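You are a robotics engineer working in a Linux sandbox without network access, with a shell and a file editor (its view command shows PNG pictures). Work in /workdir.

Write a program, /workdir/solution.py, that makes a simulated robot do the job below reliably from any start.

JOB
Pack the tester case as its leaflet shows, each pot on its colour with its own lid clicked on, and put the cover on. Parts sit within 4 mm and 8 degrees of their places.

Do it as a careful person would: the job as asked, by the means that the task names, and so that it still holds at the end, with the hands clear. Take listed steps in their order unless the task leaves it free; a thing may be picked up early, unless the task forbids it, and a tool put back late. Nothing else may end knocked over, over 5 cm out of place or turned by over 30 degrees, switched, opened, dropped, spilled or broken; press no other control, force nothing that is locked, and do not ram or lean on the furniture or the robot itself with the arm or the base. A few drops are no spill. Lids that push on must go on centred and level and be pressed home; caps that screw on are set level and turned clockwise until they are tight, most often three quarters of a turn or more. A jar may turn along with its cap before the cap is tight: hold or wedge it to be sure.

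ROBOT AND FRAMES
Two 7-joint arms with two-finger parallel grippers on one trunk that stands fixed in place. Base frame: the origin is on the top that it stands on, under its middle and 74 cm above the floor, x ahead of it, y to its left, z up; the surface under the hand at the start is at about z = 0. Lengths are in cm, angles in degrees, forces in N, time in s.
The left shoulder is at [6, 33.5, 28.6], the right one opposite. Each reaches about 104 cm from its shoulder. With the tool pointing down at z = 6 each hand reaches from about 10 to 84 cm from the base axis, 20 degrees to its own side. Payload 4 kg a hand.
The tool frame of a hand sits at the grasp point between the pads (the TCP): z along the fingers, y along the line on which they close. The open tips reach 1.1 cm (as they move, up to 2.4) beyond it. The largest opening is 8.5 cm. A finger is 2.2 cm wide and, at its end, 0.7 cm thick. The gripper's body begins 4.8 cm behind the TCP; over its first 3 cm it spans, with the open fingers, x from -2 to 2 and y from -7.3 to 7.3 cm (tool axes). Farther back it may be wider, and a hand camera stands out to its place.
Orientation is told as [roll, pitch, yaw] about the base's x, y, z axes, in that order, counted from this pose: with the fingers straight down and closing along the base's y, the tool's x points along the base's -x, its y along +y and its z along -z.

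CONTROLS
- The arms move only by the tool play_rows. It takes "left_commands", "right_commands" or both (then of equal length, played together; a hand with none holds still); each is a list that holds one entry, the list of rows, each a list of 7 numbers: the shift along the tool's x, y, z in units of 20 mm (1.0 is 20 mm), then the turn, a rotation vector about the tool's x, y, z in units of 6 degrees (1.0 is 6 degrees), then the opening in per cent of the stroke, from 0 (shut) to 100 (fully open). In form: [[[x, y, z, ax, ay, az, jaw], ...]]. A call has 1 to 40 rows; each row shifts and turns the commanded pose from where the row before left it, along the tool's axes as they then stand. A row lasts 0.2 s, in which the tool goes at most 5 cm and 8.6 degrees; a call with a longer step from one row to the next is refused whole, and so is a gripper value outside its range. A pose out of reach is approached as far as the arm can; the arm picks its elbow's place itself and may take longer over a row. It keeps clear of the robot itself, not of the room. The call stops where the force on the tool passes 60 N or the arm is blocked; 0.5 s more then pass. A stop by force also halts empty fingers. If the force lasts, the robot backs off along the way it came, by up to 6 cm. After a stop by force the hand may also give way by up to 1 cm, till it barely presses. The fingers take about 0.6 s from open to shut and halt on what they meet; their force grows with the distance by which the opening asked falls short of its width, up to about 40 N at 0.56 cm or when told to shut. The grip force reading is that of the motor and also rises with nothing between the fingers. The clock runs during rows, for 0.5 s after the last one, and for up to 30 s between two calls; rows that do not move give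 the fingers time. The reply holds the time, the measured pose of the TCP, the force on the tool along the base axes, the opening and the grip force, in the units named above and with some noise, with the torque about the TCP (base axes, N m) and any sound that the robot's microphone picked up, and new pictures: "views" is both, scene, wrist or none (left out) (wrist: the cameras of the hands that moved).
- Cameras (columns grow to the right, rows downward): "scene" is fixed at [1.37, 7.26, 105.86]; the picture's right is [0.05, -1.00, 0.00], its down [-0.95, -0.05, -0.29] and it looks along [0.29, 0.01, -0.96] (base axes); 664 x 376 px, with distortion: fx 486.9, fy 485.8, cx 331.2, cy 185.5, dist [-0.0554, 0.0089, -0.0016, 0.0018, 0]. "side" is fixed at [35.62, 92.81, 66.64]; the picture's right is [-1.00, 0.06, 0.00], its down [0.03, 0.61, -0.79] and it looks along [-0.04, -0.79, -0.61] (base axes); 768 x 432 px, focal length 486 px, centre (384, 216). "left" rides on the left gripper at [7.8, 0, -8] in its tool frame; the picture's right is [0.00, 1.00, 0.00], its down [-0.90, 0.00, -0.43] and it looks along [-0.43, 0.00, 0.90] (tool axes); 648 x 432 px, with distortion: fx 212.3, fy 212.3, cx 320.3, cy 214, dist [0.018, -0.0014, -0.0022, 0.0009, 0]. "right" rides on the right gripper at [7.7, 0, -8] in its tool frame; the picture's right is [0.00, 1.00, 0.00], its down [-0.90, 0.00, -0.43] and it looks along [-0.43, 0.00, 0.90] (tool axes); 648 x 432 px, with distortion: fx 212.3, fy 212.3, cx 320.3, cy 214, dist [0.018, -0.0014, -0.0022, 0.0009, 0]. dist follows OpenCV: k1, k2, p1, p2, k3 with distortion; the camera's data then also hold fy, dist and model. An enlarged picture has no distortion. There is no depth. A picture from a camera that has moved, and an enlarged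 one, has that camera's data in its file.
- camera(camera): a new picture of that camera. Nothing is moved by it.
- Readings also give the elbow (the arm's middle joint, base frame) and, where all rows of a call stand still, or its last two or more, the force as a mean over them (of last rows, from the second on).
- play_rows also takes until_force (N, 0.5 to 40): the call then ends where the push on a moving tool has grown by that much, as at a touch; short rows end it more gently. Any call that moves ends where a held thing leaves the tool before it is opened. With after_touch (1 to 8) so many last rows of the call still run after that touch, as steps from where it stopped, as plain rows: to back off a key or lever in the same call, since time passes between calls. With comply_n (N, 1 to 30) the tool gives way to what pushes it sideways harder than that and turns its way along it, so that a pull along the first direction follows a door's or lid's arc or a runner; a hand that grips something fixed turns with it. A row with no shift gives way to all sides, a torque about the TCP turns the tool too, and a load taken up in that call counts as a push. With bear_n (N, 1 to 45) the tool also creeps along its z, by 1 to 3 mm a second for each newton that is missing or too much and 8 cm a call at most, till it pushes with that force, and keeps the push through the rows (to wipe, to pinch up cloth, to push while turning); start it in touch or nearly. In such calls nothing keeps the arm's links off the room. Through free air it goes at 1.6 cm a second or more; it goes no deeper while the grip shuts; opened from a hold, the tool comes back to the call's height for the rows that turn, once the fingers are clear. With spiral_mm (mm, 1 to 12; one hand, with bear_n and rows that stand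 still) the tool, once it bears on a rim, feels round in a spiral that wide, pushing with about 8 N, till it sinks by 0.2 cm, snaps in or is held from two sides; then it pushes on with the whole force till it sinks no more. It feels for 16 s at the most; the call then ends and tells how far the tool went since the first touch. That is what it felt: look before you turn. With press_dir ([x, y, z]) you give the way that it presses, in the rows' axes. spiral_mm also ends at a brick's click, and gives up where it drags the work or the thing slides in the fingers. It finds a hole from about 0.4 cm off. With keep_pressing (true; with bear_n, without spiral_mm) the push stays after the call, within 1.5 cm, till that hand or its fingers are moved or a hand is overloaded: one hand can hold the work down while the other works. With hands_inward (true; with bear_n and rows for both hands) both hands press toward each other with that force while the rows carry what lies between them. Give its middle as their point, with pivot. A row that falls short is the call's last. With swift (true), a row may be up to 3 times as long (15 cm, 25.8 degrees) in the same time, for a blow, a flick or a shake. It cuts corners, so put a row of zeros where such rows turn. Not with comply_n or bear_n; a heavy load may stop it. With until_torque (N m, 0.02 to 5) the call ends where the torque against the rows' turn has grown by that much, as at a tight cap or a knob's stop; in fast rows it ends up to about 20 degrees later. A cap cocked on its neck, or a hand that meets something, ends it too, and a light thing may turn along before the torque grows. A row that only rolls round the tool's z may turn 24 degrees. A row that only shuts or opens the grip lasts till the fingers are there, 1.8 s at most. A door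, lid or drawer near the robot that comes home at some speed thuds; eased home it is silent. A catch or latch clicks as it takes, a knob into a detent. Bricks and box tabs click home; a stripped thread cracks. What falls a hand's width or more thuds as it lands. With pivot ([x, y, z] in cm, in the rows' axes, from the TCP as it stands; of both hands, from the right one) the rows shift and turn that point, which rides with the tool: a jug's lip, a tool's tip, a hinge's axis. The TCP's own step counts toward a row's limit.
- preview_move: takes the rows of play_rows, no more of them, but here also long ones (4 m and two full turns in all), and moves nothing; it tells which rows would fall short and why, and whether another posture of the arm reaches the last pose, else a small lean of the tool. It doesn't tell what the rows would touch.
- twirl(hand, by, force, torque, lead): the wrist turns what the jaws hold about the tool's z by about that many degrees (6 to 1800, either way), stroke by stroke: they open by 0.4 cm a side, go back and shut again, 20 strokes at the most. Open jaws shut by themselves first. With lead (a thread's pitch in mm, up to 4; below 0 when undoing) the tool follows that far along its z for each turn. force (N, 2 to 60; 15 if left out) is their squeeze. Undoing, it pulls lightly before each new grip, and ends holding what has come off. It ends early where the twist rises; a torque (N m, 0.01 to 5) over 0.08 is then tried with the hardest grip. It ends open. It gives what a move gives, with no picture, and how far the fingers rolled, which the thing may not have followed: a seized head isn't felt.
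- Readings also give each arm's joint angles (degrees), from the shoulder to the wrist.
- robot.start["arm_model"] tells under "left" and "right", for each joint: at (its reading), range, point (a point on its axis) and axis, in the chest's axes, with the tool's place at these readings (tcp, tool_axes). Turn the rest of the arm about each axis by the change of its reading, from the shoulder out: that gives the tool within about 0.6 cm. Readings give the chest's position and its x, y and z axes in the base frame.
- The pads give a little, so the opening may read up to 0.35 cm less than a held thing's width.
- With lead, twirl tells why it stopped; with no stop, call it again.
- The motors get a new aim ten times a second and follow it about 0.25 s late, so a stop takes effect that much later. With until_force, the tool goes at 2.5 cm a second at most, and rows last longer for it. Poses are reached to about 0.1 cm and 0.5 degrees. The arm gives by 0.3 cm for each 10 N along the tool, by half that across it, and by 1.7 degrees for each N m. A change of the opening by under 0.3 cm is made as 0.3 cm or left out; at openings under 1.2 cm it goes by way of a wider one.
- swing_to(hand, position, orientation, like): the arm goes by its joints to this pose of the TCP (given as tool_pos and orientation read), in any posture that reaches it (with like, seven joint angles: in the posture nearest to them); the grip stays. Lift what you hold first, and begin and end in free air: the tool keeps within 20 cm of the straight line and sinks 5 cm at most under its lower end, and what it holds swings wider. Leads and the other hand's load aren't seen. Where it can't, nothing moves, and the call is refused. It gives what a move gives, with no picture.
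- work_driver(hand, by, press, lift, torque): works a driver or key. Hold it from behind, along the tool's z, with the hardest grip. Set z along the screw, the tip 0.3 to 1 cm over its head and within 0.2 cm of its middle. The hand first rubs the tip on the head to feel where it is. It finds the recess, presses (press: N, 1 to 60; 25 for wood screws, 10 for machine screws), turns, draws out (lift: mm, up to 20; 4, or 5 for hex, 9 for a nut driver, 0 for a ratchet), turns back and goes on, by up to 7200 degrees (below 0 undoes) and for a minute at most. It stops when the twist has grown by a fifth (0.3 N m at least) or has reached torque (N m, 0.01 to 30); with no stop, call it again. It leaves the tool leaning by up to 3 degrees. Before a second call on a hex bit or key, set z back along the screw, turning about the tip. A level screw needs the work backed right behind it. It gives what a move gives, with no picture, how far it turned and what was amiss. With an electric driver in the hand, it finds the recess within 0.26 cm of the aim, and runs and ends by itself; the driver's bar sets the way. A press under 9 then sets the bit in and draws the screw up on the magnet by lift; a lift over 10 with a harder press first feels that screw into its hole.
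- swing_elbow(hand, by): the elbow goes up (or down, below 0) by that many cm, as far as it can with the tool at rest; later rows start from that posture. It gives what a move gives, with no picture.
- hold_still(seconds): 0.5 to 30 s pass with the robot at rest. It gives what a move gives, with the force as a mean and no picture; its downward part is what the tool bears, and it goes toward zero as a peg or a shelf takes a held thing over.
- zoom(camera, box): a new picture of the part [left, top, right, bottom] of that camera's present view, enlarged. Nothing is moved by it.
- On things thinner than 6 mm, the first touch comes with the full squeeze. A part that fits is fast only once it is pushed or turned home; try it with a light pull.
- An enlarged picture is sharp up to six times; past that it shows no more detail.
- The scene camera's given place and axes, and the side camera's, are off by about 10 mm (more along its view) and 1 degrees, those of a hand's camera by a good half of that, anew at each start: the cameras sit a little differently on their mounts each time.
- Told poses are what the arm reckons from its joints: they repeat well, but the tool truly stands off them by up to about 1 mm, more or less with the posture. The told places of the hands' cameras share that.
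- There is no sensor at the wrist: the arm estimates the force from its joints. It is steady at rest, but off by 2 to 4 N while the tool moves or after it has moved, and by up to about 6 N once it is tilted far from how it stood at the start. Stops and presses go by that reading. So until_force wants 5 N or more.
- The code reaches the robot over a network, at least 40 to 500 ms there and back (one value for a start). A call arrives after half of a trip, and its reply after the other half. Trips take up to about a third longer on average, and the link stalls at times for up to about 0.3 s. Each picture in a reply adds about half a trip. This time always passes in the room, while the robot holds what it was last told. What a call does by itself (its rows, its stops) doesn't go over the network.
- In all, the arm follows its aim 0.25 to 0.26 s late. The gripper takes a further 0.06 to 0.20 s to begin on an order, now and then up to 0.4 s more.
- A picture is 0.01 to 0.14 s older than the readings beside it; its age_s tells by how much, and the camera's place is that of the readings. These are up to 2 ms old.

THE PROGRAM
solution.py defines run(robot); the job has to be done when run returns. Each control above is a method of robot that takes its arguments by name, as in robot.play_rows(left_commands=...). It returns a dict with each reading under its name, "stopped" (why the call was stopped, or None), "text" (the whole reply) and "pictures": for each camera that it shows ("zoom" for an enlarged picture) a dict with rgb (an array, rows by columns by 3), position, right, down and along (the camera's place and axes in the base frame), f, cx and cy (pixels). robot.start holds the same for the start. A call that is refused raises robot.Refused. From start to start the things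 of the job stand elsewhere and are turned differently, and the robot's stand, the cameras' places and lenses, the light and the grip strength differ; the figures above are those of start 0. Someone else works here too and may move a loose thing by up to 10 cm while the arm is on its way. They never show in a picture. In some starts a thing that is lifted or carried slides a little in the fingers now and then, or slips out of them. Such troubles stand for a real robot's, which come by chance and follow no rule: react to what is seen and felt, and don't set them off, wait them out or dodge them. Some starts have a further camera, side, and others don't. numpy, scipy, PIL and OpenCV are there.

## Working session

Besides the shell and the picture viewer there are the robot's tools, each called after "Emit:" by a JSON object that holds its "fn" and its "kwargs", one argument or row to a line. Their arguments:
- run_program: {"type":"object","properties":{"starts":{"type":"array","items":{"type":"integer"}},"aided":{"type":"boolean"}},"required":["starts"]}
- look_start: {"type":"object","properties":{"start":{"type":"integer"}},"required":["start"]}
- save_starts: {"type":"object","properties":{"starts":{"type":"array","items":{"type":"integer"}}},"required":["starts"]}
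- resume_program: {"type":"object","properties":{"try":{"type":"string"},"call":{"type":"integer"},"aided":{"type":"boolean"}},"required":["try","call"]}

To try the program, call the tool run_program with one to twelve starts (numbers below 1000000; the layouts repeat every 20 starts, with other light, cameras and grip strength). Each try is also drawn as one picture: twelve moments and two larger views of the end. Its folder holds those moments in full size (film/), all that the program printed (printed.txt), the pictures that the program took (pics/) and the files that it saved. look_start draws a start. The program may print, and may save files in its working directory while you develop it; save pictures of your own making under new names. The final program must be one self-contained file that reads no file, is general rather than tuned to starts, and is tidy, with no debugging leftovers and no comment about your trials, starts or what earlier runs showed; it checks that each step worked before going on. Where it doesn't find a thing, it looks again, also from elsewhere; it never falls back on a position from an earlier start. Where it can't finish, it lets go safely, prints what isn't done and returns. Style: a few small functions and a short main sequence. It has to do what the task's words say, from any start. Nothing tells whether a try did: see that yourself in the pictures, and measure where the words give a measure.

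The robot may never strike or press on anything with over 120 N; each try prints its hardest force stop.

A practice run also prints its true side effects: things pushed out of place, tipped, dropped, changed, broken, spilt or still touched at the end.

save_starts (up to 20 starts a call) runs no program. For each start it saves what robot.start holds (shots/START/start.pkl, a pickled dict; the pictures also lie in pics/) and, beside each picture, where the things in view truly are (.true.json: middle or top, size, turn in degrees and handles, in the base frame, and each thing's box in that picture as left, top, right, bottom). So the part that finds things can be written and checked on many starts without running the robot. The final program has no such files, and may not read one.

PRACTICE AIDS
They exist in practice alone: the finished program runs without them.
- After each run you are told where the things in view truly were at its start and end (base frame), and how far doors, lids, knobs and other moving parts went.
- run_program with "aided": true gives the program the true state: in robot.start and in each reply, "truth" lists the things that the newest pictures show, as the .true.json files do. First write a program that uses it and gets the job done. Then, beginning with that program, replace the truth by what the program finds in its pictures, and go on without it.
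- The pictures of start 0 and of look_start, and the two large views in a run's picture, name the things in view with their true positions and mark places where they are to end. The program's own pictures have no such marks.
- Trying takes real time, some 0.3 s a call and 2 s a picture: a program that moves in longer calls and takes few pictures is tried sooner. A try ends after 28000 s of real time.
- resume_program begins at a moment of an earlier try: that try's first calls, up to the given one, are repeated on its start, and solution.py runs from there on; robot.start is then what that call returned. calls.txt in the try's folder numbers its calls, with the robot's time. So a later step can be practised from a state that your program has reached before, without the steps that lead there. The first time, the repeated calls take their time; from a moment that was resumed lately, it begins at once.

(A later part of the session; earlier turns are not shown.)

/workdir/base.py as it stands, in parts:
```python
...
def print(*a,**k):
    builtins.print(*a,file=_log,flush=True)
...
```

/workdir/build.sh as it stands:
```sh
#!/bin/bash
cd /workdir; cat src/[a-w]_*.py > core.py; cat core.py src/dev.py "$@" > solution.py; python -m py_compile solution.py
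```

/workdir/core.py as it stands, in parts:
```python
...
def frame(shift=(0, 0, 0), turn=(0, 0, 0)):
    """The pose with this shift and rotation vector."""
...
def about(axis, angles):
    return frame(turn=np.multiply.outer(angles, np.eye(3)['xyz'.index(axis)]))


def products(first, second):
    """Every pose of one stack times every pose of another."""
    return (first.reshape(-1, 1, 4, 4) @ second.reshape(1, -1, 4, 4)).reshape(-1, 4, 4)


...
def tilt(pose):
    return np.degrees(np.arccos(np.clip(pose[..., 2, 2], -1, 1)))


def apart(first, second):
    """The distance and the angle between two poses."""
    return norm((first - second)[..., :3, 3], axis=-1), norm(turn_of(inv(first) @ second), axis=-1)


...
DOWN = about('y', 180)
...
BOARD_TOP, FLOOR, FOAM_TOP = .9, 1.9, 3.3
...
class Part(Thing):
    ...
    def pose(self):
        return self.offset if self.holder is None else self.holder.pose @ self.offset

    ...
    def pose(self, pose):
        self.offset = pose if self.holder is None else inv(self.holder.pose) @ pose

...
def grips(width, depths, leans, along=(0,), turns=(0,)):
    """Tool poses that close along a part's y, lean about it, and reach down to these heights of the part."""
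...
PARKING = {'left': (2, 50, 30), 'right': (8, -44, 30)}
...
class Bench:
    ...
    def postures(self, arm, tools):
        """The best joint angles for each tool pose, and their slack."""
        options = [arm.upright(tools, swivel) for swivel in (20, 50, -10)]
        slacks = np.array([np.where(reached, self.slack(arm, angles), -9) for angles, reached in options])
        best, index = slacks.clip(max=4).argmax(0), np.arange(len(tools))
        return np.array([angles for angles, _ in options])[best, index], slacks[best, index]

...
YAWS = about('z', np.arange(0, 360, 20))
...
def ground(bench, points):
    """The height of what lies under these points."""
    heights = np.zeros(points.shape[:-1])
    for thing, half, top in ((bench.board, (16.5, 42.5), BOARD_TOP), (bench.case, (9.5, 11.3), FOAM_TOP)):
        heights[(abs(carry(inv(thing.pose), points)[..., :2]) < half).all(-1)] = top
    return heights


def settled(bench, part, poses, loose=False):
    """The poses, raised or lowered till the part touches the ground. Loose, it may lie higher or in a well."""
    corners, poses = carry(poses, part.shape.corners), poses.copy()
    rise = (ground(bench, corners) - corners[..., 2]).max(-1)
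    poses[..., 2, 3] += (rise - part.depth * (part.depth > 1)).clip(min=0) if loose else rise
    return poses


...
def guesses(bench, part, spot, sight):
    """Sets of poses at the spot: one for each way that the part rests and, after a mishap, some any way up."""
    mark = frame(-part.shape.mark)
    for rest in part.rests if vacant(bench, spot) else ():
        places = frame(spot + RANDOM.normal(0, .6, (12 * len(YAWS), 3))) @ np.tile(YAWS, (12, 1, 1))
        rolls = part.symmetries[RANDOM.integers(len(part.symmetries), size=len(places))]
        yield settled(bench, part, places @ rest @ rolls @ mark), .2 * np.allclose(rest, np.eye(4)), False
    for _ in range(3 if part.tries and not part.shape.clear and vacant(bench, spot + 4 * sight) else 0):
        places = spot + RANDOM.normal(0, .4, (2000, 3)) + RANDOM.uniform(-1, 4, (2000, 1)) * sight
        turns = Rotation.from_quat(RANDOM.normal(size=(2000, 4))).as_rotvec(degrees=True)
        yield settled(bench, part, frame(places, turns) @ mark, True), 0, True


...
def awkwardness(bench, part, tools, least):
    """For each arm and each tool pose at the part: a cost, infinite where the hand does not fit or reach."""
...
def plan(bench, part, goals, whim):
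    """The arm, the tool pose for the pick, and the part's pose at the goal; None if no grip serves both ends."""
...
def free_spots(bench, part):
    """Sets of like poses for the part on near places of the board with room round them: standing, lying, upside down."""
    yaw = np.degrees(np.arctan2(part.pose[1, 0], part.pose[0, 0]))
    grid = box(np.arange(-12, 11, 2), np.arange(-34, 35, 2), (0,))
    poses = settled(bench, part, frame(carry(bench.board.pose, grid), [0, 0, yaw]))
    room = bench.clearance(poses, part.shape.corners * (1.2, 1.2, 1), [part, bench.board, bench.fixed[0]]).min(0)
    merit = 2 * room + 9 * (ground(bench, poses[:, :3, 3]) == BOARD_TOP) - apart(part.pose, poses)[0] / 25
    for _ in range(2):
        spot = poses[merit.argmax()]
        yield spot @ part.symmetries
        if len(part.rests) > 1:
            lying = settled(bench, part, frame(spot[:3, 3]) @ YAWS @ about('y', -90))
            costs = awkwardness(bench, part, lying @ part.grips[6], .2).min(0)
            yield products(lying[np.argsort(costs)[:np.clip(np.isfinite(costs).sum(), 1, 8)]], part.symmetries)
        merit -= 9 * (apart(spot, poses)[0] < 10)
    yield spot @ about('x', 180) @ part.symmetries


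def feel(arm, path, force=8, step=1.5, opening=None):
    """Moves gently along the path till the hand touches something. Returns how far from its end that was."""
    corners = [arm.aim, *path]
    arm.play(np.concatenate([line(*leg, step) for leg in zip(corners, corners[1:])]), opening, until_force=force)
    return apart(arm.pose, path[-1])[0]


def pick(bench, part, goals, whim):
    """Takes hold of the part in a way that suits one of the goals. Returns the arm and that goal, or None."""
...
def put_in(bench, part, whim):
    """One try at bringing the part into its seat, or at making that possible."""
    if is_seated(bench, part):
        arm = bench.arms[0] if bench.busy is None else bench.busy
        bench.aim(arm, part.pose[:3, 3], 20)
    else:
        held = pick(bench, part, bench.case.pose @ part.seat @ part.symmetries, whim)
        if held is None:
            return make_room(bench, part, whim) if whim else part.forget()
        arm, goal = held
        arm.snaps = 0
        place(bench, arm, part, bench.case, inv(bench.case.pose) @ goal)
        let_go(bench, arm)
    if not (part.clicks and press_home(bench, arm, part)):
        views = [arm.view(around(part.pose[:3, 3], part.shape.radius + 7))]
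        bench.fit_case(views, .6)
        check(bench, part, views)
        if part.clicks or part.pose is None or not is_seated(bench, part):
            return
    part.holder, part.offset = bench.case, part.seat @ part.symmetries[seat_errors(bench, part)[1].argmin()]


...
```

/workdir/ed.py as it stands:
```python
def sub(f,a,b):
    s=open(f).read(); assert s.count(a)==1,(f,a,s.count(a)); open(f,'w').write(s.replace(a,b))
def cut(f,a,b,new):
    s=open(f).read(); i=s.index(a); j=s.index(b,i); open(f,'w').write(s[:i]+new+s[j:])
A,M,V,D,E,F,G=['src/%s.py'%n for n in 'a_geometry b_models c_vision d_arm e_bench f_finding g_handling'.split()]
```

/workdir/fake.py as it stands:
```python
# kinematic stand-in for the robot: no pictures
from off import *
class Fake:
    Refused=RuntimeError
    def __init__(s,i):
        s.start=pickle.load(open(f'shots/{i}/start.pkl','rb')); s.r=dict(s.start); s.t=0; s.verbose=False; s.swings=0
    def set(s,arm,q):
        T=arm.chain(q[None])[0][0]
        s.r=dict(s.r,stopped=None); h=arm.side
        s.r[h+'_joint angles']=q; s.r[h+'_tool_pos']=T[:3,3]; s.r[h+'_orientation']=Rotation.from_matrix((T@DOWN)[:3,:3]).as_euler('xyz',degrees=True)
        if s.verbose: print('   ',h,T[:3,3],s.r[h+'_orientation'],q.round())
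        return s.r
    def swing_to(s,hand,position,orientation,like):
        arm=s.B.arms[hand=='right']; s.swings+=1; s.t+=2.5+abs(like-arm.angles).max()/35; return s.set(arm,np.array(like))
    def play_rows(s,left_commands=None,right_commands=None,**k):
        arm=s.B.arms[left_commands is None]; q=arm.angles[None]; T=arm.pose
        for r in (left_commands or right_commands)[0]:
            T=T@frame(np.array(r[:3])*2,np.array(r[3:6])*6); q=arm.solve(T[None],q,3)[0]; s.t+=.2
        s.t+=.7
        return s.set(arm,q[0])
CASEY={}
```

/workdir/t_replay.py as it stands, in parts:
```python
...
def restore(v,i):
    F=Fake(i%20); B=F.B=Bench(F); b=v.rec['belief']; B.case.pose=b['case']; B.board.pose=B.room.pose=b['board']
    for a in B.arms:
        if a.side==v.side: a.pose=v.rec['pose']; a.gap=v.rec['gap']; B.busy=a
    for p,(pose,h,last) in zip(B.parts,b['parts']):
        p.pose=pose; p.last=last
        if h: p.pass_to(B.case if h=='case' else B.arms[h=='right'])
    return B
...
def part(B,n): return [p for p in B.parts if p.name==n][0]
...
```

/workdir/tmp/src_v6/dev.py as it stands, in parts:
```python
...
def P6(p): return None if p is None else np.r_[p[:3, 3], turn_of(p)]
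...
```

```bash
cd /workdir && export OMP_NUM_THREADS=1 OPENBLAS_NUM_THREADS=1 && python - <<'E'
from ed import *
sub(F,"part.tries and not part.shape.clear and vacant","part.tries and part.shape.radius < 4 and vacant")
cut(G,"    merit = 2 * room + 9","def feel(",'''    merit, spots = 2 * room + 30 * (room > 1) + 9 * (ground(bench, poses[:, :3, 3]) == BOARD_TOP) - apart(part.pose, poses)[0] / 25, []
    for _ in range(7):
        spots.append(poses[merit.argmax()])
        merit -= 5 * (apart(spots[-1], poses)[0] < 9)
    for spot in spots[:3]:
        yield spot @ part.symmetries
    for spot in spots if len(part.rests) > 1 else ():
        lying = settled(bench, part, frame(spot[:3, 3]) @ YAWS @ about('y', -90))
        handy = np.isfinite(awkwardness(bench, part, lying @ part.grips[6], .2)).any(0)
        if handy.any():
            yield products(lying[handy], part.symmetries)
    yield spots[0] @ about('x', 180) @ part.symmetries


''')
sub(G,"""        held = pick(bench, part, bench.case.pose @ part.seat @ part.symmetries, whim)
""","""        on_edge = part.clicks and tilt(part.pose) > 50
        held = None if on_edge else pick(bench, part, bench.case.pose @ part.seat @ part.symmetries, whim)
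""")
E
./build.sh && cat > tmp/q.py <<'E'
import sys; sys.path.insert(0,'.')
from t_replay import *
import core
for n in (97,102,107):
  v=V('019_start41',n); B=restore(v,41); p=part(B,'red lid')
  w=V('019_start41',n-1); p.holder=None; p.pose=restore(w,41).parts[6].last
  p.pose=settled(B,p,p.pose[None])[0]
  for a in B.arms:
    a.parked=B.postures(a,(B.board.pose@frame(PARKING[a.side])@about('z',180)@DOWN)[None])[0][0]
  print(P6(p.pose))
  for goals in free_spots(B,p):
    t=time.time(); r=plan(B,p,goals,0); print(len(goals),P6(goals[0]),r and r[0].side,'%.1f'%(time.time()-t))
    if r: break
E
python tmp/q.py; timeout 500 python t_drops.py brush roller
```

```text
[  47.2   -10.61    1.51 -161.93  -78.25   -0.04]
24 [ 47.22 -10.63   1.5    0.     0.    51.58] None 0.9
24 [ 29.22 -18.65   1.5    0.     0.    51.58] None 0.9
24 [39.17 33.36  1.5   0.    0.   51.58] None 1.0
48 [ 47.22 -10.63   2.8   61.86 -73.72  61.86] None 0.6
24 [ 29.22 -18.65   2.8  116.4  -20.53 116.4 ] None 0.5
96 [ 39.17  33.36   2.8  -90.73 -52.38 -90.73] left 0.6
[ 29.29 -18.74   1.5  176.09 -36.94   0.09]
24 [ 29.22 -18.65   1.5    0.     0.   -23.69] None 1.0
24 [ 43.22 -18.64   1.5    0.     0.   -23.69] None 1.1
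24 [ 29.17  33.35   1.5    0.     0.   -23.69] None 1.2
24 [ 29.22 -18.65   2.8  116.4  -20.53 116.4 ] None 0.6
168 [ 29.17  33.35   2.8  116.4  -20.53 116.4 ] right 0.9
[  43.25  -18.63    1.5  -117.22  136.47   -0.1 ]
24 [ 43.22 -18.64   1.5   -0.    -0.   -98.68] None 1.1
24 [ 29.22 -18.65   1.5   -0.    -0.   -98.68] None 1.0
24 [ 39.17  33.36   1.5   -0.    -0.   -98.68] None 1.1
24 [ 29.22 -18.65   2.8  116.4  -20.53 116.4 ] None 0.6
96 [ 39.17  33.36   2.8  -90.73 -52.38 -90.73] None 0.7
168 [ 29.17  33.35   2.8  116.4  -20.53 116.4 ] None 0.9
192 [ 43.17  43.36   2.8   31.3  -85.99  31.3 ] None 0.9
240 [ 33.17  43.35   2.8   46.72 -80.93  46.72] None 1.0
288 [ 25.16  49.35   2.8   76.58 -64.26  76.58] None 1.2
24 [  43.22  -18.64    1.5   117.28 -136.55   -0.  ] right 1.0
ok 33 252 far roller sure 1.49 err [ 0.03 -0.03  0.13] z 3.4 tilt 0/0 10s
ok 33 253 near roller sure 1.45 err [0.01 0.01 0.05] z 3.4 tilt 0/0 2s
ok 34 154 far roller sure 1.27 err [-0.01  0.02  0.21] z 2.4 tilt 89/90 15s
MISS 34 155 near roller z 2.4 tilt 90
ok 34 202 far brush sure 1.27 err [-0.16  0.18  0.01] z 1.5 tilt 0/0 5s
ok 34 203 near brush sure 1.42 err [0.05 0.01 0.01] z 1.5 tilt 0/0 1s
BAD 34 211 far brush sure 1.57 err [-3.24 -9.98  1.73] z 2.7 tilt 1/14 2s
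MISS 37 195 far roller z 2.4 tilt 91
ok 37 198 near roller sure 1.31 err [-0.18  0.01  0.1 ] z 2.4 tilt 89/89 4s
ok 40 301 far brush sure 1.27 err [-0.1  -0.15  0.06] z 1.5 tilt 3/0 8s
ok 40 318 far brush sure 1.49 err [ 0.02 -0.05  0.45] z 3.9 tilt 11/0 5s
ok 41 155 far roller sure 1.34 err [ 0.03 -0.09  0.01] z 3.4 tilt 0/0 4s
ok 41 156 near roller sure 1.47 err [ 0.05 -0.07  0.06] z 3.4 tilt 0/0 4s
ok 41 164 far roller sure 1.47 err [ 0.05 -0.11 -0.05] z 3.4 tilt 0/0 6s
ok 41 165 near roller sure 1.43 err [-0.03 -0.12  0.13] z 3.4 tilt 2/0 2s
BAD 41 188 far brush sure 1.63 err [-0.27  0.23 -0.75] z 5.0 tilt 9/15 1s
ok 41 189 near brush sure 1.56 err [ 0.03 -0.23 -0.27] z 5.0 tilt 10/15 0s
ok 42 112 far roller sure 1.36 err [ 0.01 -0.02  0.15] z 2.4 tilt 89/90 9s
MISS 42 190 far brush z 5.3 tilt 0
MISS 42 194 near brush z 5.3 tilt 0
{'ok': 14, 'BAD': 2, 'MISS': 4, '? ': 0, '?none': 0} 53s
```

```bash
cd /workdir && python - <<'E'
from ed import *
sub(G,"yield spots[0] @ about('x', 180)","yield spots[part.tries % len(spots)] @ about('x', 180)")
E
./build.sh && rm -rf tmp/src_v6 && cp -r src tmp/src_v6
```

```text
(no output)
```

Emit:
{"fn": "run_program", "kwargs": {
  "starts": [43,44,45,47,48,49,50,51,52,53,54,55]
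}}

```text
start 43: the program ran to its end; ended at 1102 s after 489 calls; force stops 0; side effects: none; picture: runs/020_start43/film.png
truly, at the start (base frame, cm): red tester middle [29.6, -15.5, 2.9], turned -62.0 degrees; orange tester middle [22.4, -15.9, 2.9], turned -17.0 degrees; yellow tester middle [29.5, -31.6, 2.9], turned -84.0 degrees; green tester middle [22.3, -25.8, 2.9], turned 154.0 degrees; blue tester middle [32.7, -5.0, 2.9], turned -2.0 degrees; purple tester middle [19.0, -8.2, 2.4], turned 97.0 degrees; mini roller middle [48.0, 31.1, 3.4], turned -92.0 degrees; mini brush middle [46.2, 19.0, 1.5], turned -100.0 degrees; mini roller middle [48.9, -3.0, 3.4], turned 118.0 degrees; mini brush middle [50.7, 21.8, 1.5], turned -93.0 degrees; swatch book middle [48.2, 40.3, 1.6], turned -93.0 degrees; case cover middle [27.7, 41.0, 5.0], turned 50.0 degrees; red lid middle [42.5, -29.8, 1.5], turned -109.0 degrees; orange lid middle [36.3, -32.8, 1.3], turned 106.0 degrees; yellow lid middle [48.7, -8.7, 1.5], turned -90.0 degrees; green lid middle [40.0, -19.8, 1.5], turned 94.0 degrees
truly, at the end (base frame, cm): red tester middle [38.5, 18.6, 3.9], turned 151.0 degrees; orange tester middle [38.6, 13.2, 3.9], turned -5.0 degrees; yellow tester middle [38.6, 7.8, 3.9], turned -165.0 degrees; green tester middle [33.1, 18.6, 3.9], turned -21.0 degrees; blue tester middle [33.2, 13.2, 3.9], turned 44.0 degrees; purple tester middle [33.2, 7.8, 3.9], turned 89.0 degrees; mini roller middle [38.5, 2.1, 4.4], turned 110.0 degrees; mini brush middle [24.0, 15.9, 3.9], turned -89.0 degrees; mini roller middle [33.1, 2.2, 4.4], turned 101.0 degrees; mini brush middle [24.1, 4.8, 3.9], turned -90.0 degrees; swatch book middle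 [28.2, 10.4, 4.0], turned -90.0 degrees; case cover middle [31.7, 10.4, 6.0], turned -90.0 degrees; red lid middle [38.5, 18.6, 5.7], turned -35.0 degrees; orange lid middle [38.6, 13.2, 5.7], turned 98.0 degrees; yellow lid middle [38.6, 7.8, 5.7], turned 129.0 degrees; green lid middle [33.1, 18.6, 5.7], turned -82.0 degrees
purple pot: the fingers did not close on it
swatch book: the left hand did not get through: stopped in row 3 (left hand): the held thing left the tool; the commanded pose is now the measured one
swatch book: the case is not to be seen
brush: the case is not to be seen
The case is packed and covered.

start 44: the program ran to its end; ended at 1262 s after 468 calls; force stops 0; side effects: none; picture: runs/020_start44/film.png
truly, at the start (base frame, cm): red tester middle [25.2, -23.9, 2.9], turned 75.0 degrees; orange tester middle [14.2, 16.5, 2.0], turned 171.0 degrees; yellow tester middle [28.0, -10.3, 2.9], turned 120.0 degrees; green tester middle [15.7, -1.4, 2.0], turned 132.0 degrees; blue tester middle [32.7, -3.7, 2.9], turned -81.0 degrees; purple tester middle [17.0, -13.9, 1.8], turned -91.0 degrees; mini roller middle [37.2, 31.1, 3.4], turned 7.0 degrees; mini brush middle [45.7, 26.8, 1.5], turned -88.0 degrees; mini roller middle [47.8, 18.5, 3.4], turned -19.0 degrees; mini brush middle [50.3, 29.4, 1.5], turned 78.0 degrees; swatch book middle [47.2, 50.6, 1.6], turned 81.0 degrees; case cover middle [26.8, 52.5, 4.8], turned -6.0 degrees; red lid middle [46.8, -13.0, 1.5], turned -114.0 degrees; orange lid middle [49.6, -21.6, 1.5], turned -33.0 degrees; yellow lid middle [47.6, 4.0, 1.5], turned -41.0 degrees; green lid middle [42.3, -20.1, 1.5], turned -134.0 degrees
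truly, at the end (base frame, cm): red tester middle [38.6, 23.6, 3.9], turned -58.0 degrees; orange tester middle [38.6, 18.2, 3.9], turned 128.0 degrees; yellow tester middle [38.6, 12.9, 3.9], turned 13.0 degrees; green tester middle [33.2, 23.6, 3.9], turned -47.0 degrees; blue tester middle [33.3, 18.2, 3.9], turned -125.0 degrees; purple tester middle [33.2, 12.8, 3.9], turned -158.0 degrees; mini roller middle [38.7, 7.1, 4.4], turned 20.0 degrees; mini brush middle [24.2, 9.9, 3.9], turned -90.0 degrees; mini roller middle [33.3, 7.1, 4.4], turned -40.0 degrees; mini brush middle [24.2, 20.8, 3.9], turned -90.0 degrees; swatch book middle [28.3, 15.4, 4.0], turned -90.0 degrees; case cover middle [31.8, 15.4, 6.0], turned -90.0 degrees; red lid middle [38.6, 23.6, 5.7], turned 33.0 degrees; orange lid middle [38.6, 18.2, 5.7], turned 32.0 degrees; yellow lid middle [38.6, 12.9, 5.7], turned 177.0 degrees; green lid middle [33.2, 23.6, 5.7], turned -49.0 degrees
blue pot: the fingers did not close on it
purple pot: the left hand has no free way
purple pot: the left hand has no free way
purple pot: the left hand has no free way
purple pot: the left hand has no free way
purple pot: the left hand has no free way
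purple pot: the left hand has no free way
purple pot: the left hand has no free way
purple pot: the left hand has no free way
blue lid: stopped (right hand): the held thing left the tool; the commanded pose is now the measured one
purple lid: stopped (right hand): the held thing left the tool; the commanded pose is now the measured one
The case is packed and covered.

start 45: the program ran to its end; ended at 1084 s after 451 calls; force stops 0; side effects: none; picture: runs/020_start45/film.png
truly, at the start (base frame, cm): red tester middle [31.4, -17.2, 2.9], turned 32.0 degrees; orange tester middle [15.4, 10.8, 2.0], turned 0.0 degrees; yellow tester middle [31.3, -24.6, 2.9], turned 77.0 degrees; green tester middle [14.4, -14.5, 2.0], turned -27.0 degrees; blue tester middle [31.8, -4.1, 2.9], turned 94.0 degrees; purple tester middle [14.9, 3.1, 2.0], turned -129.0 degrees; mini roller middle [46.4, 16.8, 3.4], turned -136.0 degrees; mini brush middle [45.7, 26.8, 1.5], turned -88.0 degrees; mini roller middle [45.2, 2.8, 3.4], turned -90.0 degrees; mini brush middle [52.2, 4.0, 1.5], turned 83.0 degrees; swatch book middle [47.2, 54.0, 1.6], turned 86.0 degrees; case cover middle [28.2, 48.4, 5.0], turned -19.0 degrees; red lid middle [39.5, -28.1, 1.2], turned 163.0 degrees; orange lid middle [46.8, -25.2, 1.5], turned 15.0 degrees; yellow lid middle [50.9, -5.2, 1.5], turned 60.0 degrees; green lid middle [38.4, -21.0, 1.5], turned 143.0 degrees
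truly, at the end (base frame, cm): red tester middle [38.6, 23.7, 3.9], turned -102.0 degrees; orange tester middle [38.6, 18.2, 3.9], turned -73.0 degrees; yellow tester middle [38.6, 12.9, 3.9], turned -54.0 degrees; green tester middle [33.2, 23.6, 3.9], turned 103.0 degrees; blue tester middle [33.2, 18.3, 3.9], turned 110.0 degrees; purple tester middle [33.2, 12.9, 3.9], turned 42.0 degrees; mini roller middle [38.6, 7.2, 4.4], turned -145.0 degrees; mini brush middle [24.1, 20.7, 4.1], turned -89.0 degrees; mini roller middle [33.2, 7.2, 4.4], turned -125.0 degrees; mini brush middle [24.2, 9.9, 3.9], turned -90.0 degrees; swatch book middle [28.2, 15.4, 4.0], turned -90.0 degrees; case cover middle [31.8, 15.3, 6.0], turned -90.0 degrees; red lid middle [38.6, 23.7, 5.7], turned 72.0 degrees; orange lid middle [38.6, 18.2, 5.7], turned 170.0 degrees; yellow lid middle [38.6, 12.9, 5.7], turned -27.0 degrees; green lid middle [33.2, 23.6, 5.7], turned -139.0 degrees
orange pot: the fingers did not close on it
red lid: the fingers did not close on it
red lid: the fingers did not close on it
The case is packed and covered.

start 47: the program ran to its end; ended at 1023 s after 448 calls; force stops 0; side effects: none; picture: runs/020_start47/film.png
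truly, at the start (base frame, cm): red tester middle [29.4, -10.8, 2.9], turned 42.0 degrees; orange tester middle [12.6, 12.8, 2.0], turned -111.0 degrees; yellow tester middle [13.3, -24.3, 2.0], turned -4.0 degrees; green tester middle [22.6, -11.5, 2.9], turned -62.0 degrees; blue tester middle [34.2, -3.9, 2.9], turned -75.0 degrees; purple tester middle [10.3, 2.1, 2.0], turned 100.0 degrees; mini roller middle [46.7, 16.4, 3.4], turned -156.0 degrees; mini brush middle [45.7, 26.8, 1.5], turned -88.0 degrees; mini roller middle [47.1, 8.2, 3.4], turned -46.0 degrees; mini brush middle [50.6, 34.7, 1.5], turned -96.0 degrees; swatch book middle [49.0, 51.0, 1.6], turned -76.0 degrees; case cover middle [28.3, 46.7, 5.0], turned -124.0 degrees; red lid middle [40.6, -24.2, 1.5], turned -94.0 degrees; orange lid middle [49.0, -27.6, 1.4], turned -165.0 degrees; yellow lid middle [51.3, 0.8, 1.5], turned -10.0 degrees; green lid middle [39.6, -11.8, 1.5], turned -107.0 degrees
truly, at the end (base frame, cm): red tester middle [38.6, 23.6, 3.9], turned -100.0 degrees; orange tester middle [38.6, 18.2, 3.9], turned -146.0 degrees; yellow tester middle [38.6, 12.8, 3.9], turned 177.0 degrees; green tester middle [33.2, 23.6, 3.9], turned 89.0 degrees; blue tester middle [33.2, 18.2, 3.9], turned -57.0 degrees; purple tester middle [33.2, 12.8, 3.9], turned -40.0 degrees; mini roller middle [38.6, 7.1, 4.4], turned -177.0 degrees; mini brush middle [24.1, 20.7, 4.1], turned -89.0 degrees; mini roller middle [33.2, 7.1, 4.4], turned -80.0 degrees; mini brush middle [24.1, 9.8, 3.9], turned -90.0 degrees; swatch book middle [28.2, 15.4, 4.0], turned -90.0 degrees; case cover middle [31.8, 15.3, 6.0], turned -90.0 degrees; red lid middle [38.6, 23.6, 5.7], turned 30.0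 degrees; orange lid middle [38.6, 18.2, 5.7], turned 14.0 degrees; yellow lid middle [38.6, 12.8, 5.7], turned -56.0 degrees; green lid middle [33.2, 23.6, 5.7], turned -49.0 degrees
orange lid: the fingers did not close on it
orange lid: the fingers did not close on it
orange lid: the fingers did not close on it
The case is packed and covered.

start 48: the program ran to its end; ended at 1059 s after 463 calls; force stops 0; side effects: none; picture: runs/020_start48/film.png
truly, at the start (base frame, cm): red tester middle [32.7, -16.7, 2.9], turned -72.0 degrees; orange tester middle [16.2, 12.0, 2.0], turned 156.0 degrees; yellow tester middle [27.1, -13.8, 2.9], turned -6.0 degrees; green tester middle [9.0, -4.7, 2.0], turned 45.0 degrees; blue tester middle [34.4, -9.2, 2.9], turned 148.0 degrees; purple tester middle [13.7, -20.5, 2.0], turned -22.0 degrees; mini roller middle [49.9, 9.0, 3.4], turned -157.0 degrees; mini brush middle [45.7, 21.8, 1.5], turned -88.0 degrees; mini roller middle [50.5, 15.6, 3.4], turned 41.0 degrees; mini brush middle [50.8, 25.7, 1.5], turned 88.0 degrees; swatch book middle [45.1, 42.1, 1.6], turned 84.0 degrees; case cover middle [31.7, 39.3, 5.0], turned -90.0 degrees; red lid middle [50.7, -30.7, 1.5], turned 44.0 degrees; orange lid middle [33.8, -33.6, 1.1], turned 52.0 degrees; yellow lid middle [46.4, -4.6, 1.5], turned -1.0 degrees; green lid middle [42.5, -20.2, 1.5], turned -145.0 degrees
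truly, at the end (base frame, cm): red tester middle [38.5, 18.7, 3.9], turned 166.0 degrees; orange tester middle [38.5, 13.3, 3.9], turned 125.0 degrees; yellow tester middle [38.6, 7.9, 3.9], turned -141.0 degrees; green tester middle [33.2, 18.7, 3.9], turned -102.0 degrees; blue tester middle [33.1, 13.3, 3.9], turned 61.0 degrees; purple tester middle [33.2, 7.9, 3.9], turned 143.0 degrees; mini roller middle [33.2, 2.1, 4.4], turned 171.0 degrees; mini brush middle [24.1, 4.9, 3.9], turned -89.0 degrees; mini roller middle [38.6, 2.2, 4.4], turned 20.0 degrees; mini brush middle [24.0, 15.9, 3.9], turned -90.0 degrees; swatch book middle [28.1, 10.4, 4.0], turned -89.0 degrees; case cover middle [31.7, 10.4, 6.0], turned 91.0 degrees; red lid middle [38.5, 18.7, 5.7], turned 167.0 degrees; orange lid middle [38.5, 13.3, 5.7], turned 61.0 degrees; yellow lid middle [38.6, 7.9, 5.7], turned -115.0 degrees; green lid middle [33.2, 18.7, 5.7], turned -73.0 degrees
green pot: the left hand did not get through: stopped in row 4 (left hand): the held thing left the tool; the commanded pose is now the measured one
blue pot: stopped (right hand): the held thing left the tool; the commanded pose is now the measured one
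The case is packed and covered.

start 49: the program ran to its end; ended at 2110 s after 919 calls; force stops 0; side effects: none; picture: runs/020_start49/film.png
truly, at the start (base frame, cm): red tester middle [32.6, -18.2, 2.9], turned 48.0 degrees; orange tester middle [19.0, -9.0, 2.4], turned -68.0 degrees; yellow tester middle [30.8, -25.0, 2.9], turned -58.0 degrees; green tester middle [16.2, 8.5, 2.0], turned 51.0 degrees; blue tester middle [48.8, 18.4, 2.9], turned -21.0 degrees; purple tester middle [23.7, -15.6, 2.9], turned -153.0 degrees; mini roller middle [51.3, 36.8, 3.4], turned 144.0 degrees; mini brush middle [33.7, -3.0, 1.5], turned 79.0 degrees; mini roller middle [48.2, 6.3, 3.4], turned -90.0 degrees; mini brush middle [50.7, 26.8, 1.5], turned -93.0 degrees; swatch book middle [50.2, 51.4, 1.6], turned -79.0 degrees; case cover middle [30.6, 45.5, 5.0], turned 103.0 degrees; red lid middle [39.6, -17.3, 1.5], turned 134.0 degrees; orange lid middle [51.0, -25.9, 1.5], turned -56.0 degrees; yellow lid middle [49.9, -5.1, 1.5], turned 70.0 degrees; green lid middle [42.5, -9.6, 1.5], turned -81.0 degrees
truly, at the end (base frame, cm): red tester middle [38.6, 23.7, 3.9], turned -151.0 degrees; orange tester middle [38.6, 18.3, 3.9], turned -89.0 degrees; yellow tester middle [38.6, 12.9, 3.9], turned 99.0 degrees; green tester middle [33.2, 23.7, 3.9], turned 125.0 degrees; blue tester middle [33.2, 18.3, 3.9], turned -6.0 degrees; purple tester middle [33.2, 12.9, 3.9], turned 124.0 degrees; mini roller middle [38.7, 7.2, 4.4], turned 103.0 degrees; mini brush middle [33.7, -3.0, 1.5], turned 79.0 degrees; mini roller middle [33.2, 7.2, 4.4], turned -109.0 degrees; mini brush middle [50.7, 26.8, 1.5], turned -93.0 degrees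; swatch book middle [53.5, 52.0, 1.6], turned -90.0 degrees; case cover middle [30.6, 45.5, 5.0], turned 103.0 degrees; red lid middle [38.6, 23.7, 5.7], turned 106.0 degrees; orange lid middle [38.6, 18.3, 5.7], turned 12.0 degrees; yellow lid middle [38.6, 12.9, 5.7], turned -77.0 degrees; green lid middle [33.2, 23.7, 5.7], turned 3.0 degrees
swatch book: the left hand did not get through: stopped in row 4 (left hand): the held thing left the tool; the commanded pose is now the measured one
swatch book: it is not to be seen
swatch book: it is not to be seen
swatch book: it is not to be seen
swatch book: it is not to be seen
swatch book: it is not to be seen
swatch book: it is not to be seen
swatch book: it is not to be seen
swatch book: it is not to be seen
swatch book: it is not to be seen
swatch book: it is not to be seen
swatch book: it is not to be seen
Not done: swatch book, brush, brush, cover

start 50: the program ran to its end; ended at 1015 s after 440 calls; force stops 0; side effects: none; picture: runs/020_start50/film.png
truly, at the start (base frame, cm): red tester middle [32.7, -21.7, 2.9], turned -72.0 degrees; orange tester middle [9.2, 4.5, 2.0], turned -26.0 degrees; yellow tester middle [25.7, -34.3, 2.9], turned 73.0 degrees; green tester middle [13.6, -15.1, 2.0], turned -55.0 degrees; blue tester middle [32.0, -9.9, 2.9], turned 91.0 degrees; purple tester middle [27.0, -27.9, 2.9], turned 29.0 degrees; mini roller middle [48.2, 3.3, 3.4], turned -90.0 degrees; mini brush middle [43.6, 20.9, 1.5], turned -3.0 degrees; mini roller middle [35.5, 23.6, 3.4], turned 98.0 degrees; mini brush middle [50.8, 11.5, 1.5], turned 72.0 degrees; swatch book middle [48.2, 35.3, 1.6], turned -93.0 degrees; case cover middle [29.1, 38.7, 5.0], turned -12.0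 degrees; red lid middle [38.0, -32.8, 1.5], turned 158.0 degrees; orange lid middle [50.4, -31.4, 1.5], turned 5.0 degrees; yellow lid middle [49.6, -11.1, 1.5], turned 5.0 degrees; green lid middle [39.3, -25.7, 1.5], turned -173.0 degrees
truly, at the end (base frame, cm): red tester middle [38.6, 13.6, 3.9], turned 157.0 degrees; orange tester middle [38.6, 8.2, 3.9], turned -156.0 degrees; yellow tester middle [38.6, 2.9, 3.9], turned -46.0 degrees; green tester middle [33.2, 13.6, 3.9], turned 14.0 degrees; blue tester middle [33.2, 8.3, 3.9], turned 164.0 degrees; purple tester middle [33.2, 2.8, 3.9], turned 28.0 degrees; mini roller middle [33.2, -2.9, 4.4], turned -124.0 degrees; mini brush middle [24.1, -0.1, 3.9], turned -92.0 degrees; mini roller middle [38.6, -2.9, 4.4], turned 139.0 degrees; mini brush middle [24.2, 10.8, 3.9], turned -90.0 degrees; swatch book middle [28.2, 5.4, 4.0], turned -90.0 degrees; case cover middle [31.8, 5.4, 6.0], turned -90.0 degrees; red lid middle [38.6, 13.6, 5.7], turned 130.0 degrees; orange lid middle [38.6, 8.2, 5.7], turned 18.0 degrees; yellow lid middle [38.6, 2.9, 5.7], turned -100.0 degrees; green lid middle [33.2, 13.6, 5.7], turned -75.0 degrees
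blue pot: the left hand did not get through: stopped in row 3 (left hand): the held thing left the tool; the commanded pose is now the measured one
swatch book: the left hand did not get through: stopped in row 3 (left hand): the held thing left the tool; the commanded pose is now the measured one
The case is packed and covered.

start 51: the program ran to its end; ended at 1030 s after 450 calls; force stops 0; side effects: none; picture: runs/020_start51/film.png
truly, at the start (base frame, cm): red tester middle [16.1, -30.5, 2.9], turned 6.0 degrees; orange tester middle [16.1, -10.2, 2.9], turned 78.0 degrees; yellow tester middle [27.3, -21.0, 2.9], turned 125.0 degrees; green tester middle [18.5, -17.4, 2.9], turned 178.0 degrees; blue tester middle [27.7, -8.7, 2.9], turned -81.0 degrees; purple tester middle [0.4, -11.1, 2.0], turned -37.0 degrees; mini roller middle [44.7, 12.5, 3.4], turned 127.0 degrees; mini brush middle [40.7, 21.8, 1.5], turned -88.0 degrees; mini roller middle [41.2, 3.7, 3.4], turned 149.0 degrees; mini brush middle [45.7, 21.8, 1.5], turned -93.0 degrees; swatch book middle [44.1, 39.4, 1.6], turned -75.0 degrees; case cover middle [26.7, 39.3, 5.0], turned -90.0 degrees; red lid middle [44.3, -17.2, 1.5], turned 126.0 degrees; orange lid middle [36.8, -24.4, 1.5], turned 45.0 degrees; yellow lid middle [45.2, -6.0, 1.5], turned -61.0 degrees; green lid middle [32.7, -31.7, 1.5], turned -21.0 degrees
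truly, at the end (base frame, cm): red tester middle [33.5, 18.7, 3.9], turned -122.0 degrees; orange tester middle [33.5, 13.3, 3.9], turned 41.0 degrees; yellow tester middle [33.4, 8.0, 3.9], turned 16.0 degrees; green tester middle [28.2, 18.9, 3.9], turned -103.0 degrees; blue tester middle [28.1, 13.4, 3.9], turned -73.0 degrees; purple tester middle [28.0, 8.0, 3.9], turned 122.0 degrees; mini roller middle [33.3, 2.3, 4.4], turned 121.0 degrees; mini brush middle [18.8, 5.2, 3.9], turned -90.0 degrees; mini roller middle [27.9, 2.3, 4.4], turned 128.0 degrees; mini brush middle [19.0, 16.3, 3.9], turned -91.0 degrees; swatch book middle [22.9, 10.8, 4.0], turned -91.0 degrees; case cover middle [26.7, 10.6, 6.0], turned 89.0 degrees; red lid middle [33.5, 18.7, 5.7], turned -78.0 degrees; orange lid middle [33.5, 13.3, 5.7], turned -88.0 degrees; yellow lid middle [33.4, 8.0, 5.7], turned 172.0 degrees; green lid middle [28.2, 18.9, 5.7], turned 52.0 degrees
purple lid: the fingers did not close on it
purple lid: the fingers did not close on it
The case is packed and covered.

start 52: the program ran to its end; ended at 927 s after 441 calls; force stops 0; side effects: none; picture: runs/020_start52/film.png
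truly, at the start (base frame, cm): red tester middle [27.2, -11.5, 2.9], turned 63.0 degrees; orange tester middle [23.0, -5.2, 2.9], turned -164.0 degrees; yellow tester middle [27.8, -22.5, 2.9], turned 101.0 degrees; green tester middle [7.1, -14.7, 2.0], turned 15.0 degrees; blue tester middle [32.7, -3.7, 2.9], turned -81.0 degrees; purple tester middle [15.8, -8.8, 2.0], turned -155.0 degrees; mini roller middle [49.7, 3.0, 3.4], turned 137.0 degrees; mini brush middle [38.5, 30.0, 1.5], turned -178.0 degrees; mini roller middle [47.9, 35.8, 3.4], turned 91.0 degrees; mini brush middle [48.2, 19.9, 1.5], turned -3.0 degrees; swatch book middle [48.2, 45.3, 1.6], turned -93.0 degrees; case cover middle [28.9, 45.5, 5.0], turned -16.0 degrees; red lid middle [38.3, -26.7, 1.5], turned -106.0 degrees; orange lid middle [45.6, -26.8, 1.5], turned -139.0 degrees; yellow lid middle [46.5, -2.7, 1.5], turned 94.0 degrees; green lid middle [43.0, -10.6, 1.5], turned -36.0 degrees
truly, at the end (base frame, cm): red tester middle [38.6, 23.7, 3.9], turned -57.0 degrees; orange tester middle [38.5, 18.2, 3.9], turned -143.0 degrees; yellow tester middle [38.6, 12.9, 3.9], turned -20.0 degrees; green tester middle [33.2, 23.6, 3.9], turned -17.0 degrees; blue tester middle [33.2, 18.2, 3.9], turned -66.0 degrees; purple tester middle [33.2, 12.8, 3.9], turned 137.0 degrees; mini roller middle [33.2, 7.1, 4.4], turned 122.0 degrees; mini brush middle [24.1, 20.9, 3.9], turned -90.0 degrees; mini roller middle [38.6, 7.2, 4.4], turned -61.0 degrees; mini brush middle [24.0, 10.0, 3.9], turned -90.0 degrees; swatch book middle [28.2, 15.4, 4.0], turned -90.0 degrees; case cover middle [31.8, 15.3, 6.0], turned -90.0 degrees; red lid middle [38.6, 23.7, 5.7], turned 115.0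 degrees; orange lid middle [38.5, 18.2, 5.7], turned -88.0 degrees; yellow lid middle [38.6, 12.9, 5.7], turned -2.0 degrees; green lid middle [33.2, 23.6, 5.7], turned 169.0 degrees
green lid: the fingers did not close on it
The case is packed and covered.

start 53: the program ran to its end; ended at 21 s after 9 calls; force stops 0; side effects: none; picture: runs/020_start53/film.png
truly, at the start (base frame, cm): red tester middle [18.9, -25.5, 2.4], turned -36.0 degrees; orange tester middle [16.6, 7.1, 2.0], turned 129.0 degrees; yellow tester middle [29.5, -26.3, 2.9], turned -135.0 degrees; green tester middle [7.7, 6.0, 2.0], turned -166.0 degrees; blue tester middle [35.7, -1.5, 2.9], turned -114.0 degrees; purple tester middle [21.9, -19.7, 2.9], turned 0.0 degrees; mini roller middle [46.8, 16.0, 3.4], turned -157.0 degrees; mini brush middle [45.7, 26.8, 1.5], turned -88.0 degrees; mini roller middle [47.0, 8.5, 3.4], turned -162.0 degrees; mini brush middle [50.1, 25.6, 1.5], turned 87.0 degrees; swatch book middle [48.2, 45.3, 1.6], turned -93.0 degrees; case cover middle [31.7, 44.3, 5.0], turned -90.0 degrees; red lid middle [45.9, -27.9, 1.2], turned -74.0 degrees; orange lid middle [43.1, -13.7, 1.5], turned -108.0 degrees; yellow lid middle [48.7, -3.7, 1.5], turned -90.0 degrees; green lid middle [35.9, -11.0, 1.5], turned 62.0 degrees
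truly, at the end (base frame, cm): red tester middle [18.9, -25.5, 2.4], turned -36.0 degrees; orange tester middle [16.6, 7.1, 2.0], turned 129.0 degrees; yellow tester middle [29.5, -26.3, 2.9], turned -135.0 degrees; green tester middle [7.7, 6.0, 2.0], turned -166.0 degrees; blue tester middle [35.7, -1.5, 2.9], turned -114.0 degrees; purple tester middle [21.9, -19.7, 2.9], turned 0.0 degrees; mini roller middle [46.8, 16.0, 3.4], turned -157.0 degrees; mini brush middle [45.7, 26.8, 1.5], turned -88.0 degrees; mini roller middle [47.0, 8.5, 3.4], turned -162.0 degrees; mini brush middle [50.1, 25.6, 1.5], turned 87.0 degrees; swatch book middle [48.2, 45.3, 1.6], turned -93.0 degrees; case cover middle [31.7, 44.3, 5.0], turned -90.0 degrees; red lid middle [45.9, -27.9, 1.2], turned -74.0 degrees; orange lid middle [43.1, -13.7, 1.5], turned -108.0 degrees; yellow lid middle [48.7, -3.7, 1.5], turned -90.0 degrees; green lid middle [35.9, -11.0, 1.5], turned 62.0 degrees
the case is not to be seen
Not done: red pot, orange pot, yellow pot, green pot, blue pot, purple pot, red lid, orange lid, yellow lid, green lid, blue lid, purple lid, roller, roller, swatch book, brush, brush, cover

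start 54: the program ran to its end; ended at 902 s after 387 calls; force stops 0; side effects: none; picture: runs/020_start54/film.png
truly, at the start (base frame, cm): red tester middle [23.1, -35.2, 2.9], turned 165.0 degrees; orange tester middle [21.2, -14.2, 2.9], turned -117.0 degrees; yellow tester middle [27.1, -12.3, 2.9], turned 16.0 degrees; green tester middle [19.1, -22.2, 2.4], turned -14.0 degrees; blue tester middle [32.7, -13.7, 2.9], turned -81.0 degrees; purple tester middle [13.2, -19.6, 2.0], turned 73.0 degrees; mini roller middle [51.3, -8.7, 3.4], turned 83.0 degrees; mini brush middle [37.1, 21.6, 1.5], turned 160.0 degrees; mini roller middle [51.5, 4.9, 3.4], turned 61.0 degrees; mini brush middle [48.4, 25.2, 1.5], turned -90.0 degrees; swatch book middle [47.9, 45.0, 1.6], turned 78.0 degrees; case cover middle [28.9, 42.2, 4.9], turned -160.0 degrees; red lid middle [45.8, -38.2, 1.2], turned -64.0 degrees; orange lid middle [50.1, -21.9, 1.5], turned 180.0 degrees; yellow lid middle [48.7, -13.7, 1.5], turned -90.0 degrees; green lid middle [38.4, -32.1, 1.5], turned 0.0 degrees
truly, at the end (base frame, cm): red tester middle [38.5, 13.5, 3.9], turned -4.0 degrees; orange tester middle [38.6, 8.0, 3.9], turned -102.0 degrees; yellow tester middle [38.5, 2.7, 3.9], turned -47.0 degrees; green tester middle [33.2, 13.4, 3.9], turned -173.0 degrees; blue tester middle [33.1, 8.0, 3.9], turned -73.0 degrees; purple tester middle [33.1, 2.6, 3.9], turned -125.0 degrees; mini roller middle [51.3, -8.7, 3.4], turned 84.0 degrees; mini brush middle [37.4, 23.2, 1.5], turned 160.0 degrees; mini roller middle [51.5, 4.9, 3.4], turned 61.0 degrees; mini brush middle [48.4, 25.2, 1.5], turned -90.0 degrees; swatch book middle [47.9, 45.0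, 1.6], turned 78.0 degrees; case cover middle [28.9, 42.2, 4.9], turned -160.0 degrees; red lid middle [46.1, -52.0, 0.6], turned -120.0 degrees; orange lid middle [50.1, -21.9, 1.5], turned 180.0 degrees; yellow lid middle [48.7, -13.7, 1.5], turned -90.0 degrees; green lid middle [38.4, -32.1, 1.5], turned 0.0 degrees
red lid: the fingers did not close on it
red lid: stopped (right hand): the held thing left the tool; the commanded pose is now the measured one
Not done: red lid, orange lid, yellow lid, green lid, blue lid, purple lid, roller, roller, swatch book, brush, brush, cover

start 55: the program ran to its end; ended at 1073 s after 411 calls; force stops 0; side effects: none; picture: runs/020_start55/film.png
truly, at the start (base frame, cm): red tester middle [30.7, -45.5, 2.9], turned -5.0 degrees; orange tester middle [6.0, -10.5, 2.0], turned -33.0 degrees; yellow tester middle [30.6, -38.1, 2.9], turned 81.0 degrees; green tester middle [22.3, -40.3, 2.9], turned 133.0 degrees; blue tester middle [35.7, -26.1, 2.9], turned -72.0 degrees; purple tester middle [5.3, -23.1, 2.0], turned 148.0 degrees; mini roller middle [51.6, -7.4, 3.4], turned -143.0 degrees; mini brush middle [45.7, 6.8, 1.5], turned -88.0 degrees; mini roller middle [49.1, -18.7, 3.4], turned -94.0 degrees; mini brush middle [50.7, 6.8, 1.5], turned -93.0 degrees; swatch book middle [48.2, 25.3, 1.6], turned -93.0 degrees; case cover middle [27.2, 33.1, 4.8], turned 106.0 degrees; red lid middle [38.2, -45.6, 1.5], turned 178.0 degrees; orange lid middle [47.8, -43.1, 1.5], turned 53.0 degrees; yellow lid middle [51.0, -24.1, 1.5], turned -3.0 degrees; green lid middle [42.7, -35.0, 1.5], turned 140.0 degrees
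truly, at the end (base frame, cm): red tester middle [38.6, 3.6, 3.9], turned 114.0 degrees; orange tester middle [38.6, -1.9, 3.9], turned -97.0 degrees; yellow tester middle [38.6, -7.2, 3.9], turned 23.0 degrees; green tester middle [33.2, 3.6, 3.9], turned -61.0 degrees; blue tester middle [33.2, -1.8, 3.9], turned -107.0 degrees; purple tester middle [33.2, -7.2, 3.9], turned 152.0 degrees; mini roller middle [38.6, -12.9, 4.4], turned -153.0 degrees; mini brush middle [24.1, -10.2, 3.9], turned -90.0 degrees; mini roller middle [33.2, -12.9, 4.4], turned -129.0 degrees; mini brush middle [24.1, 0.8, 3.9], turned -90.0 degrees; swatch book middle [28.2, -4.6, 4.0], turned -90.0 degrees; case cover middle [31.8, -4.6, 6.0], turned -90.0 degrees; red lid middle [38.6, 3.6, 5.7], turned -31.0 degrees; orange lid middle [38.6, -1.9, 5.7], turned 59.0 degrees; yellow lid middle [38.6, -7.2, 5.7], turned -14.0 degrees; green lid middle [33.2, 3.6, 5.7], turned -39.0 degrees
The case is packed and covered.
```

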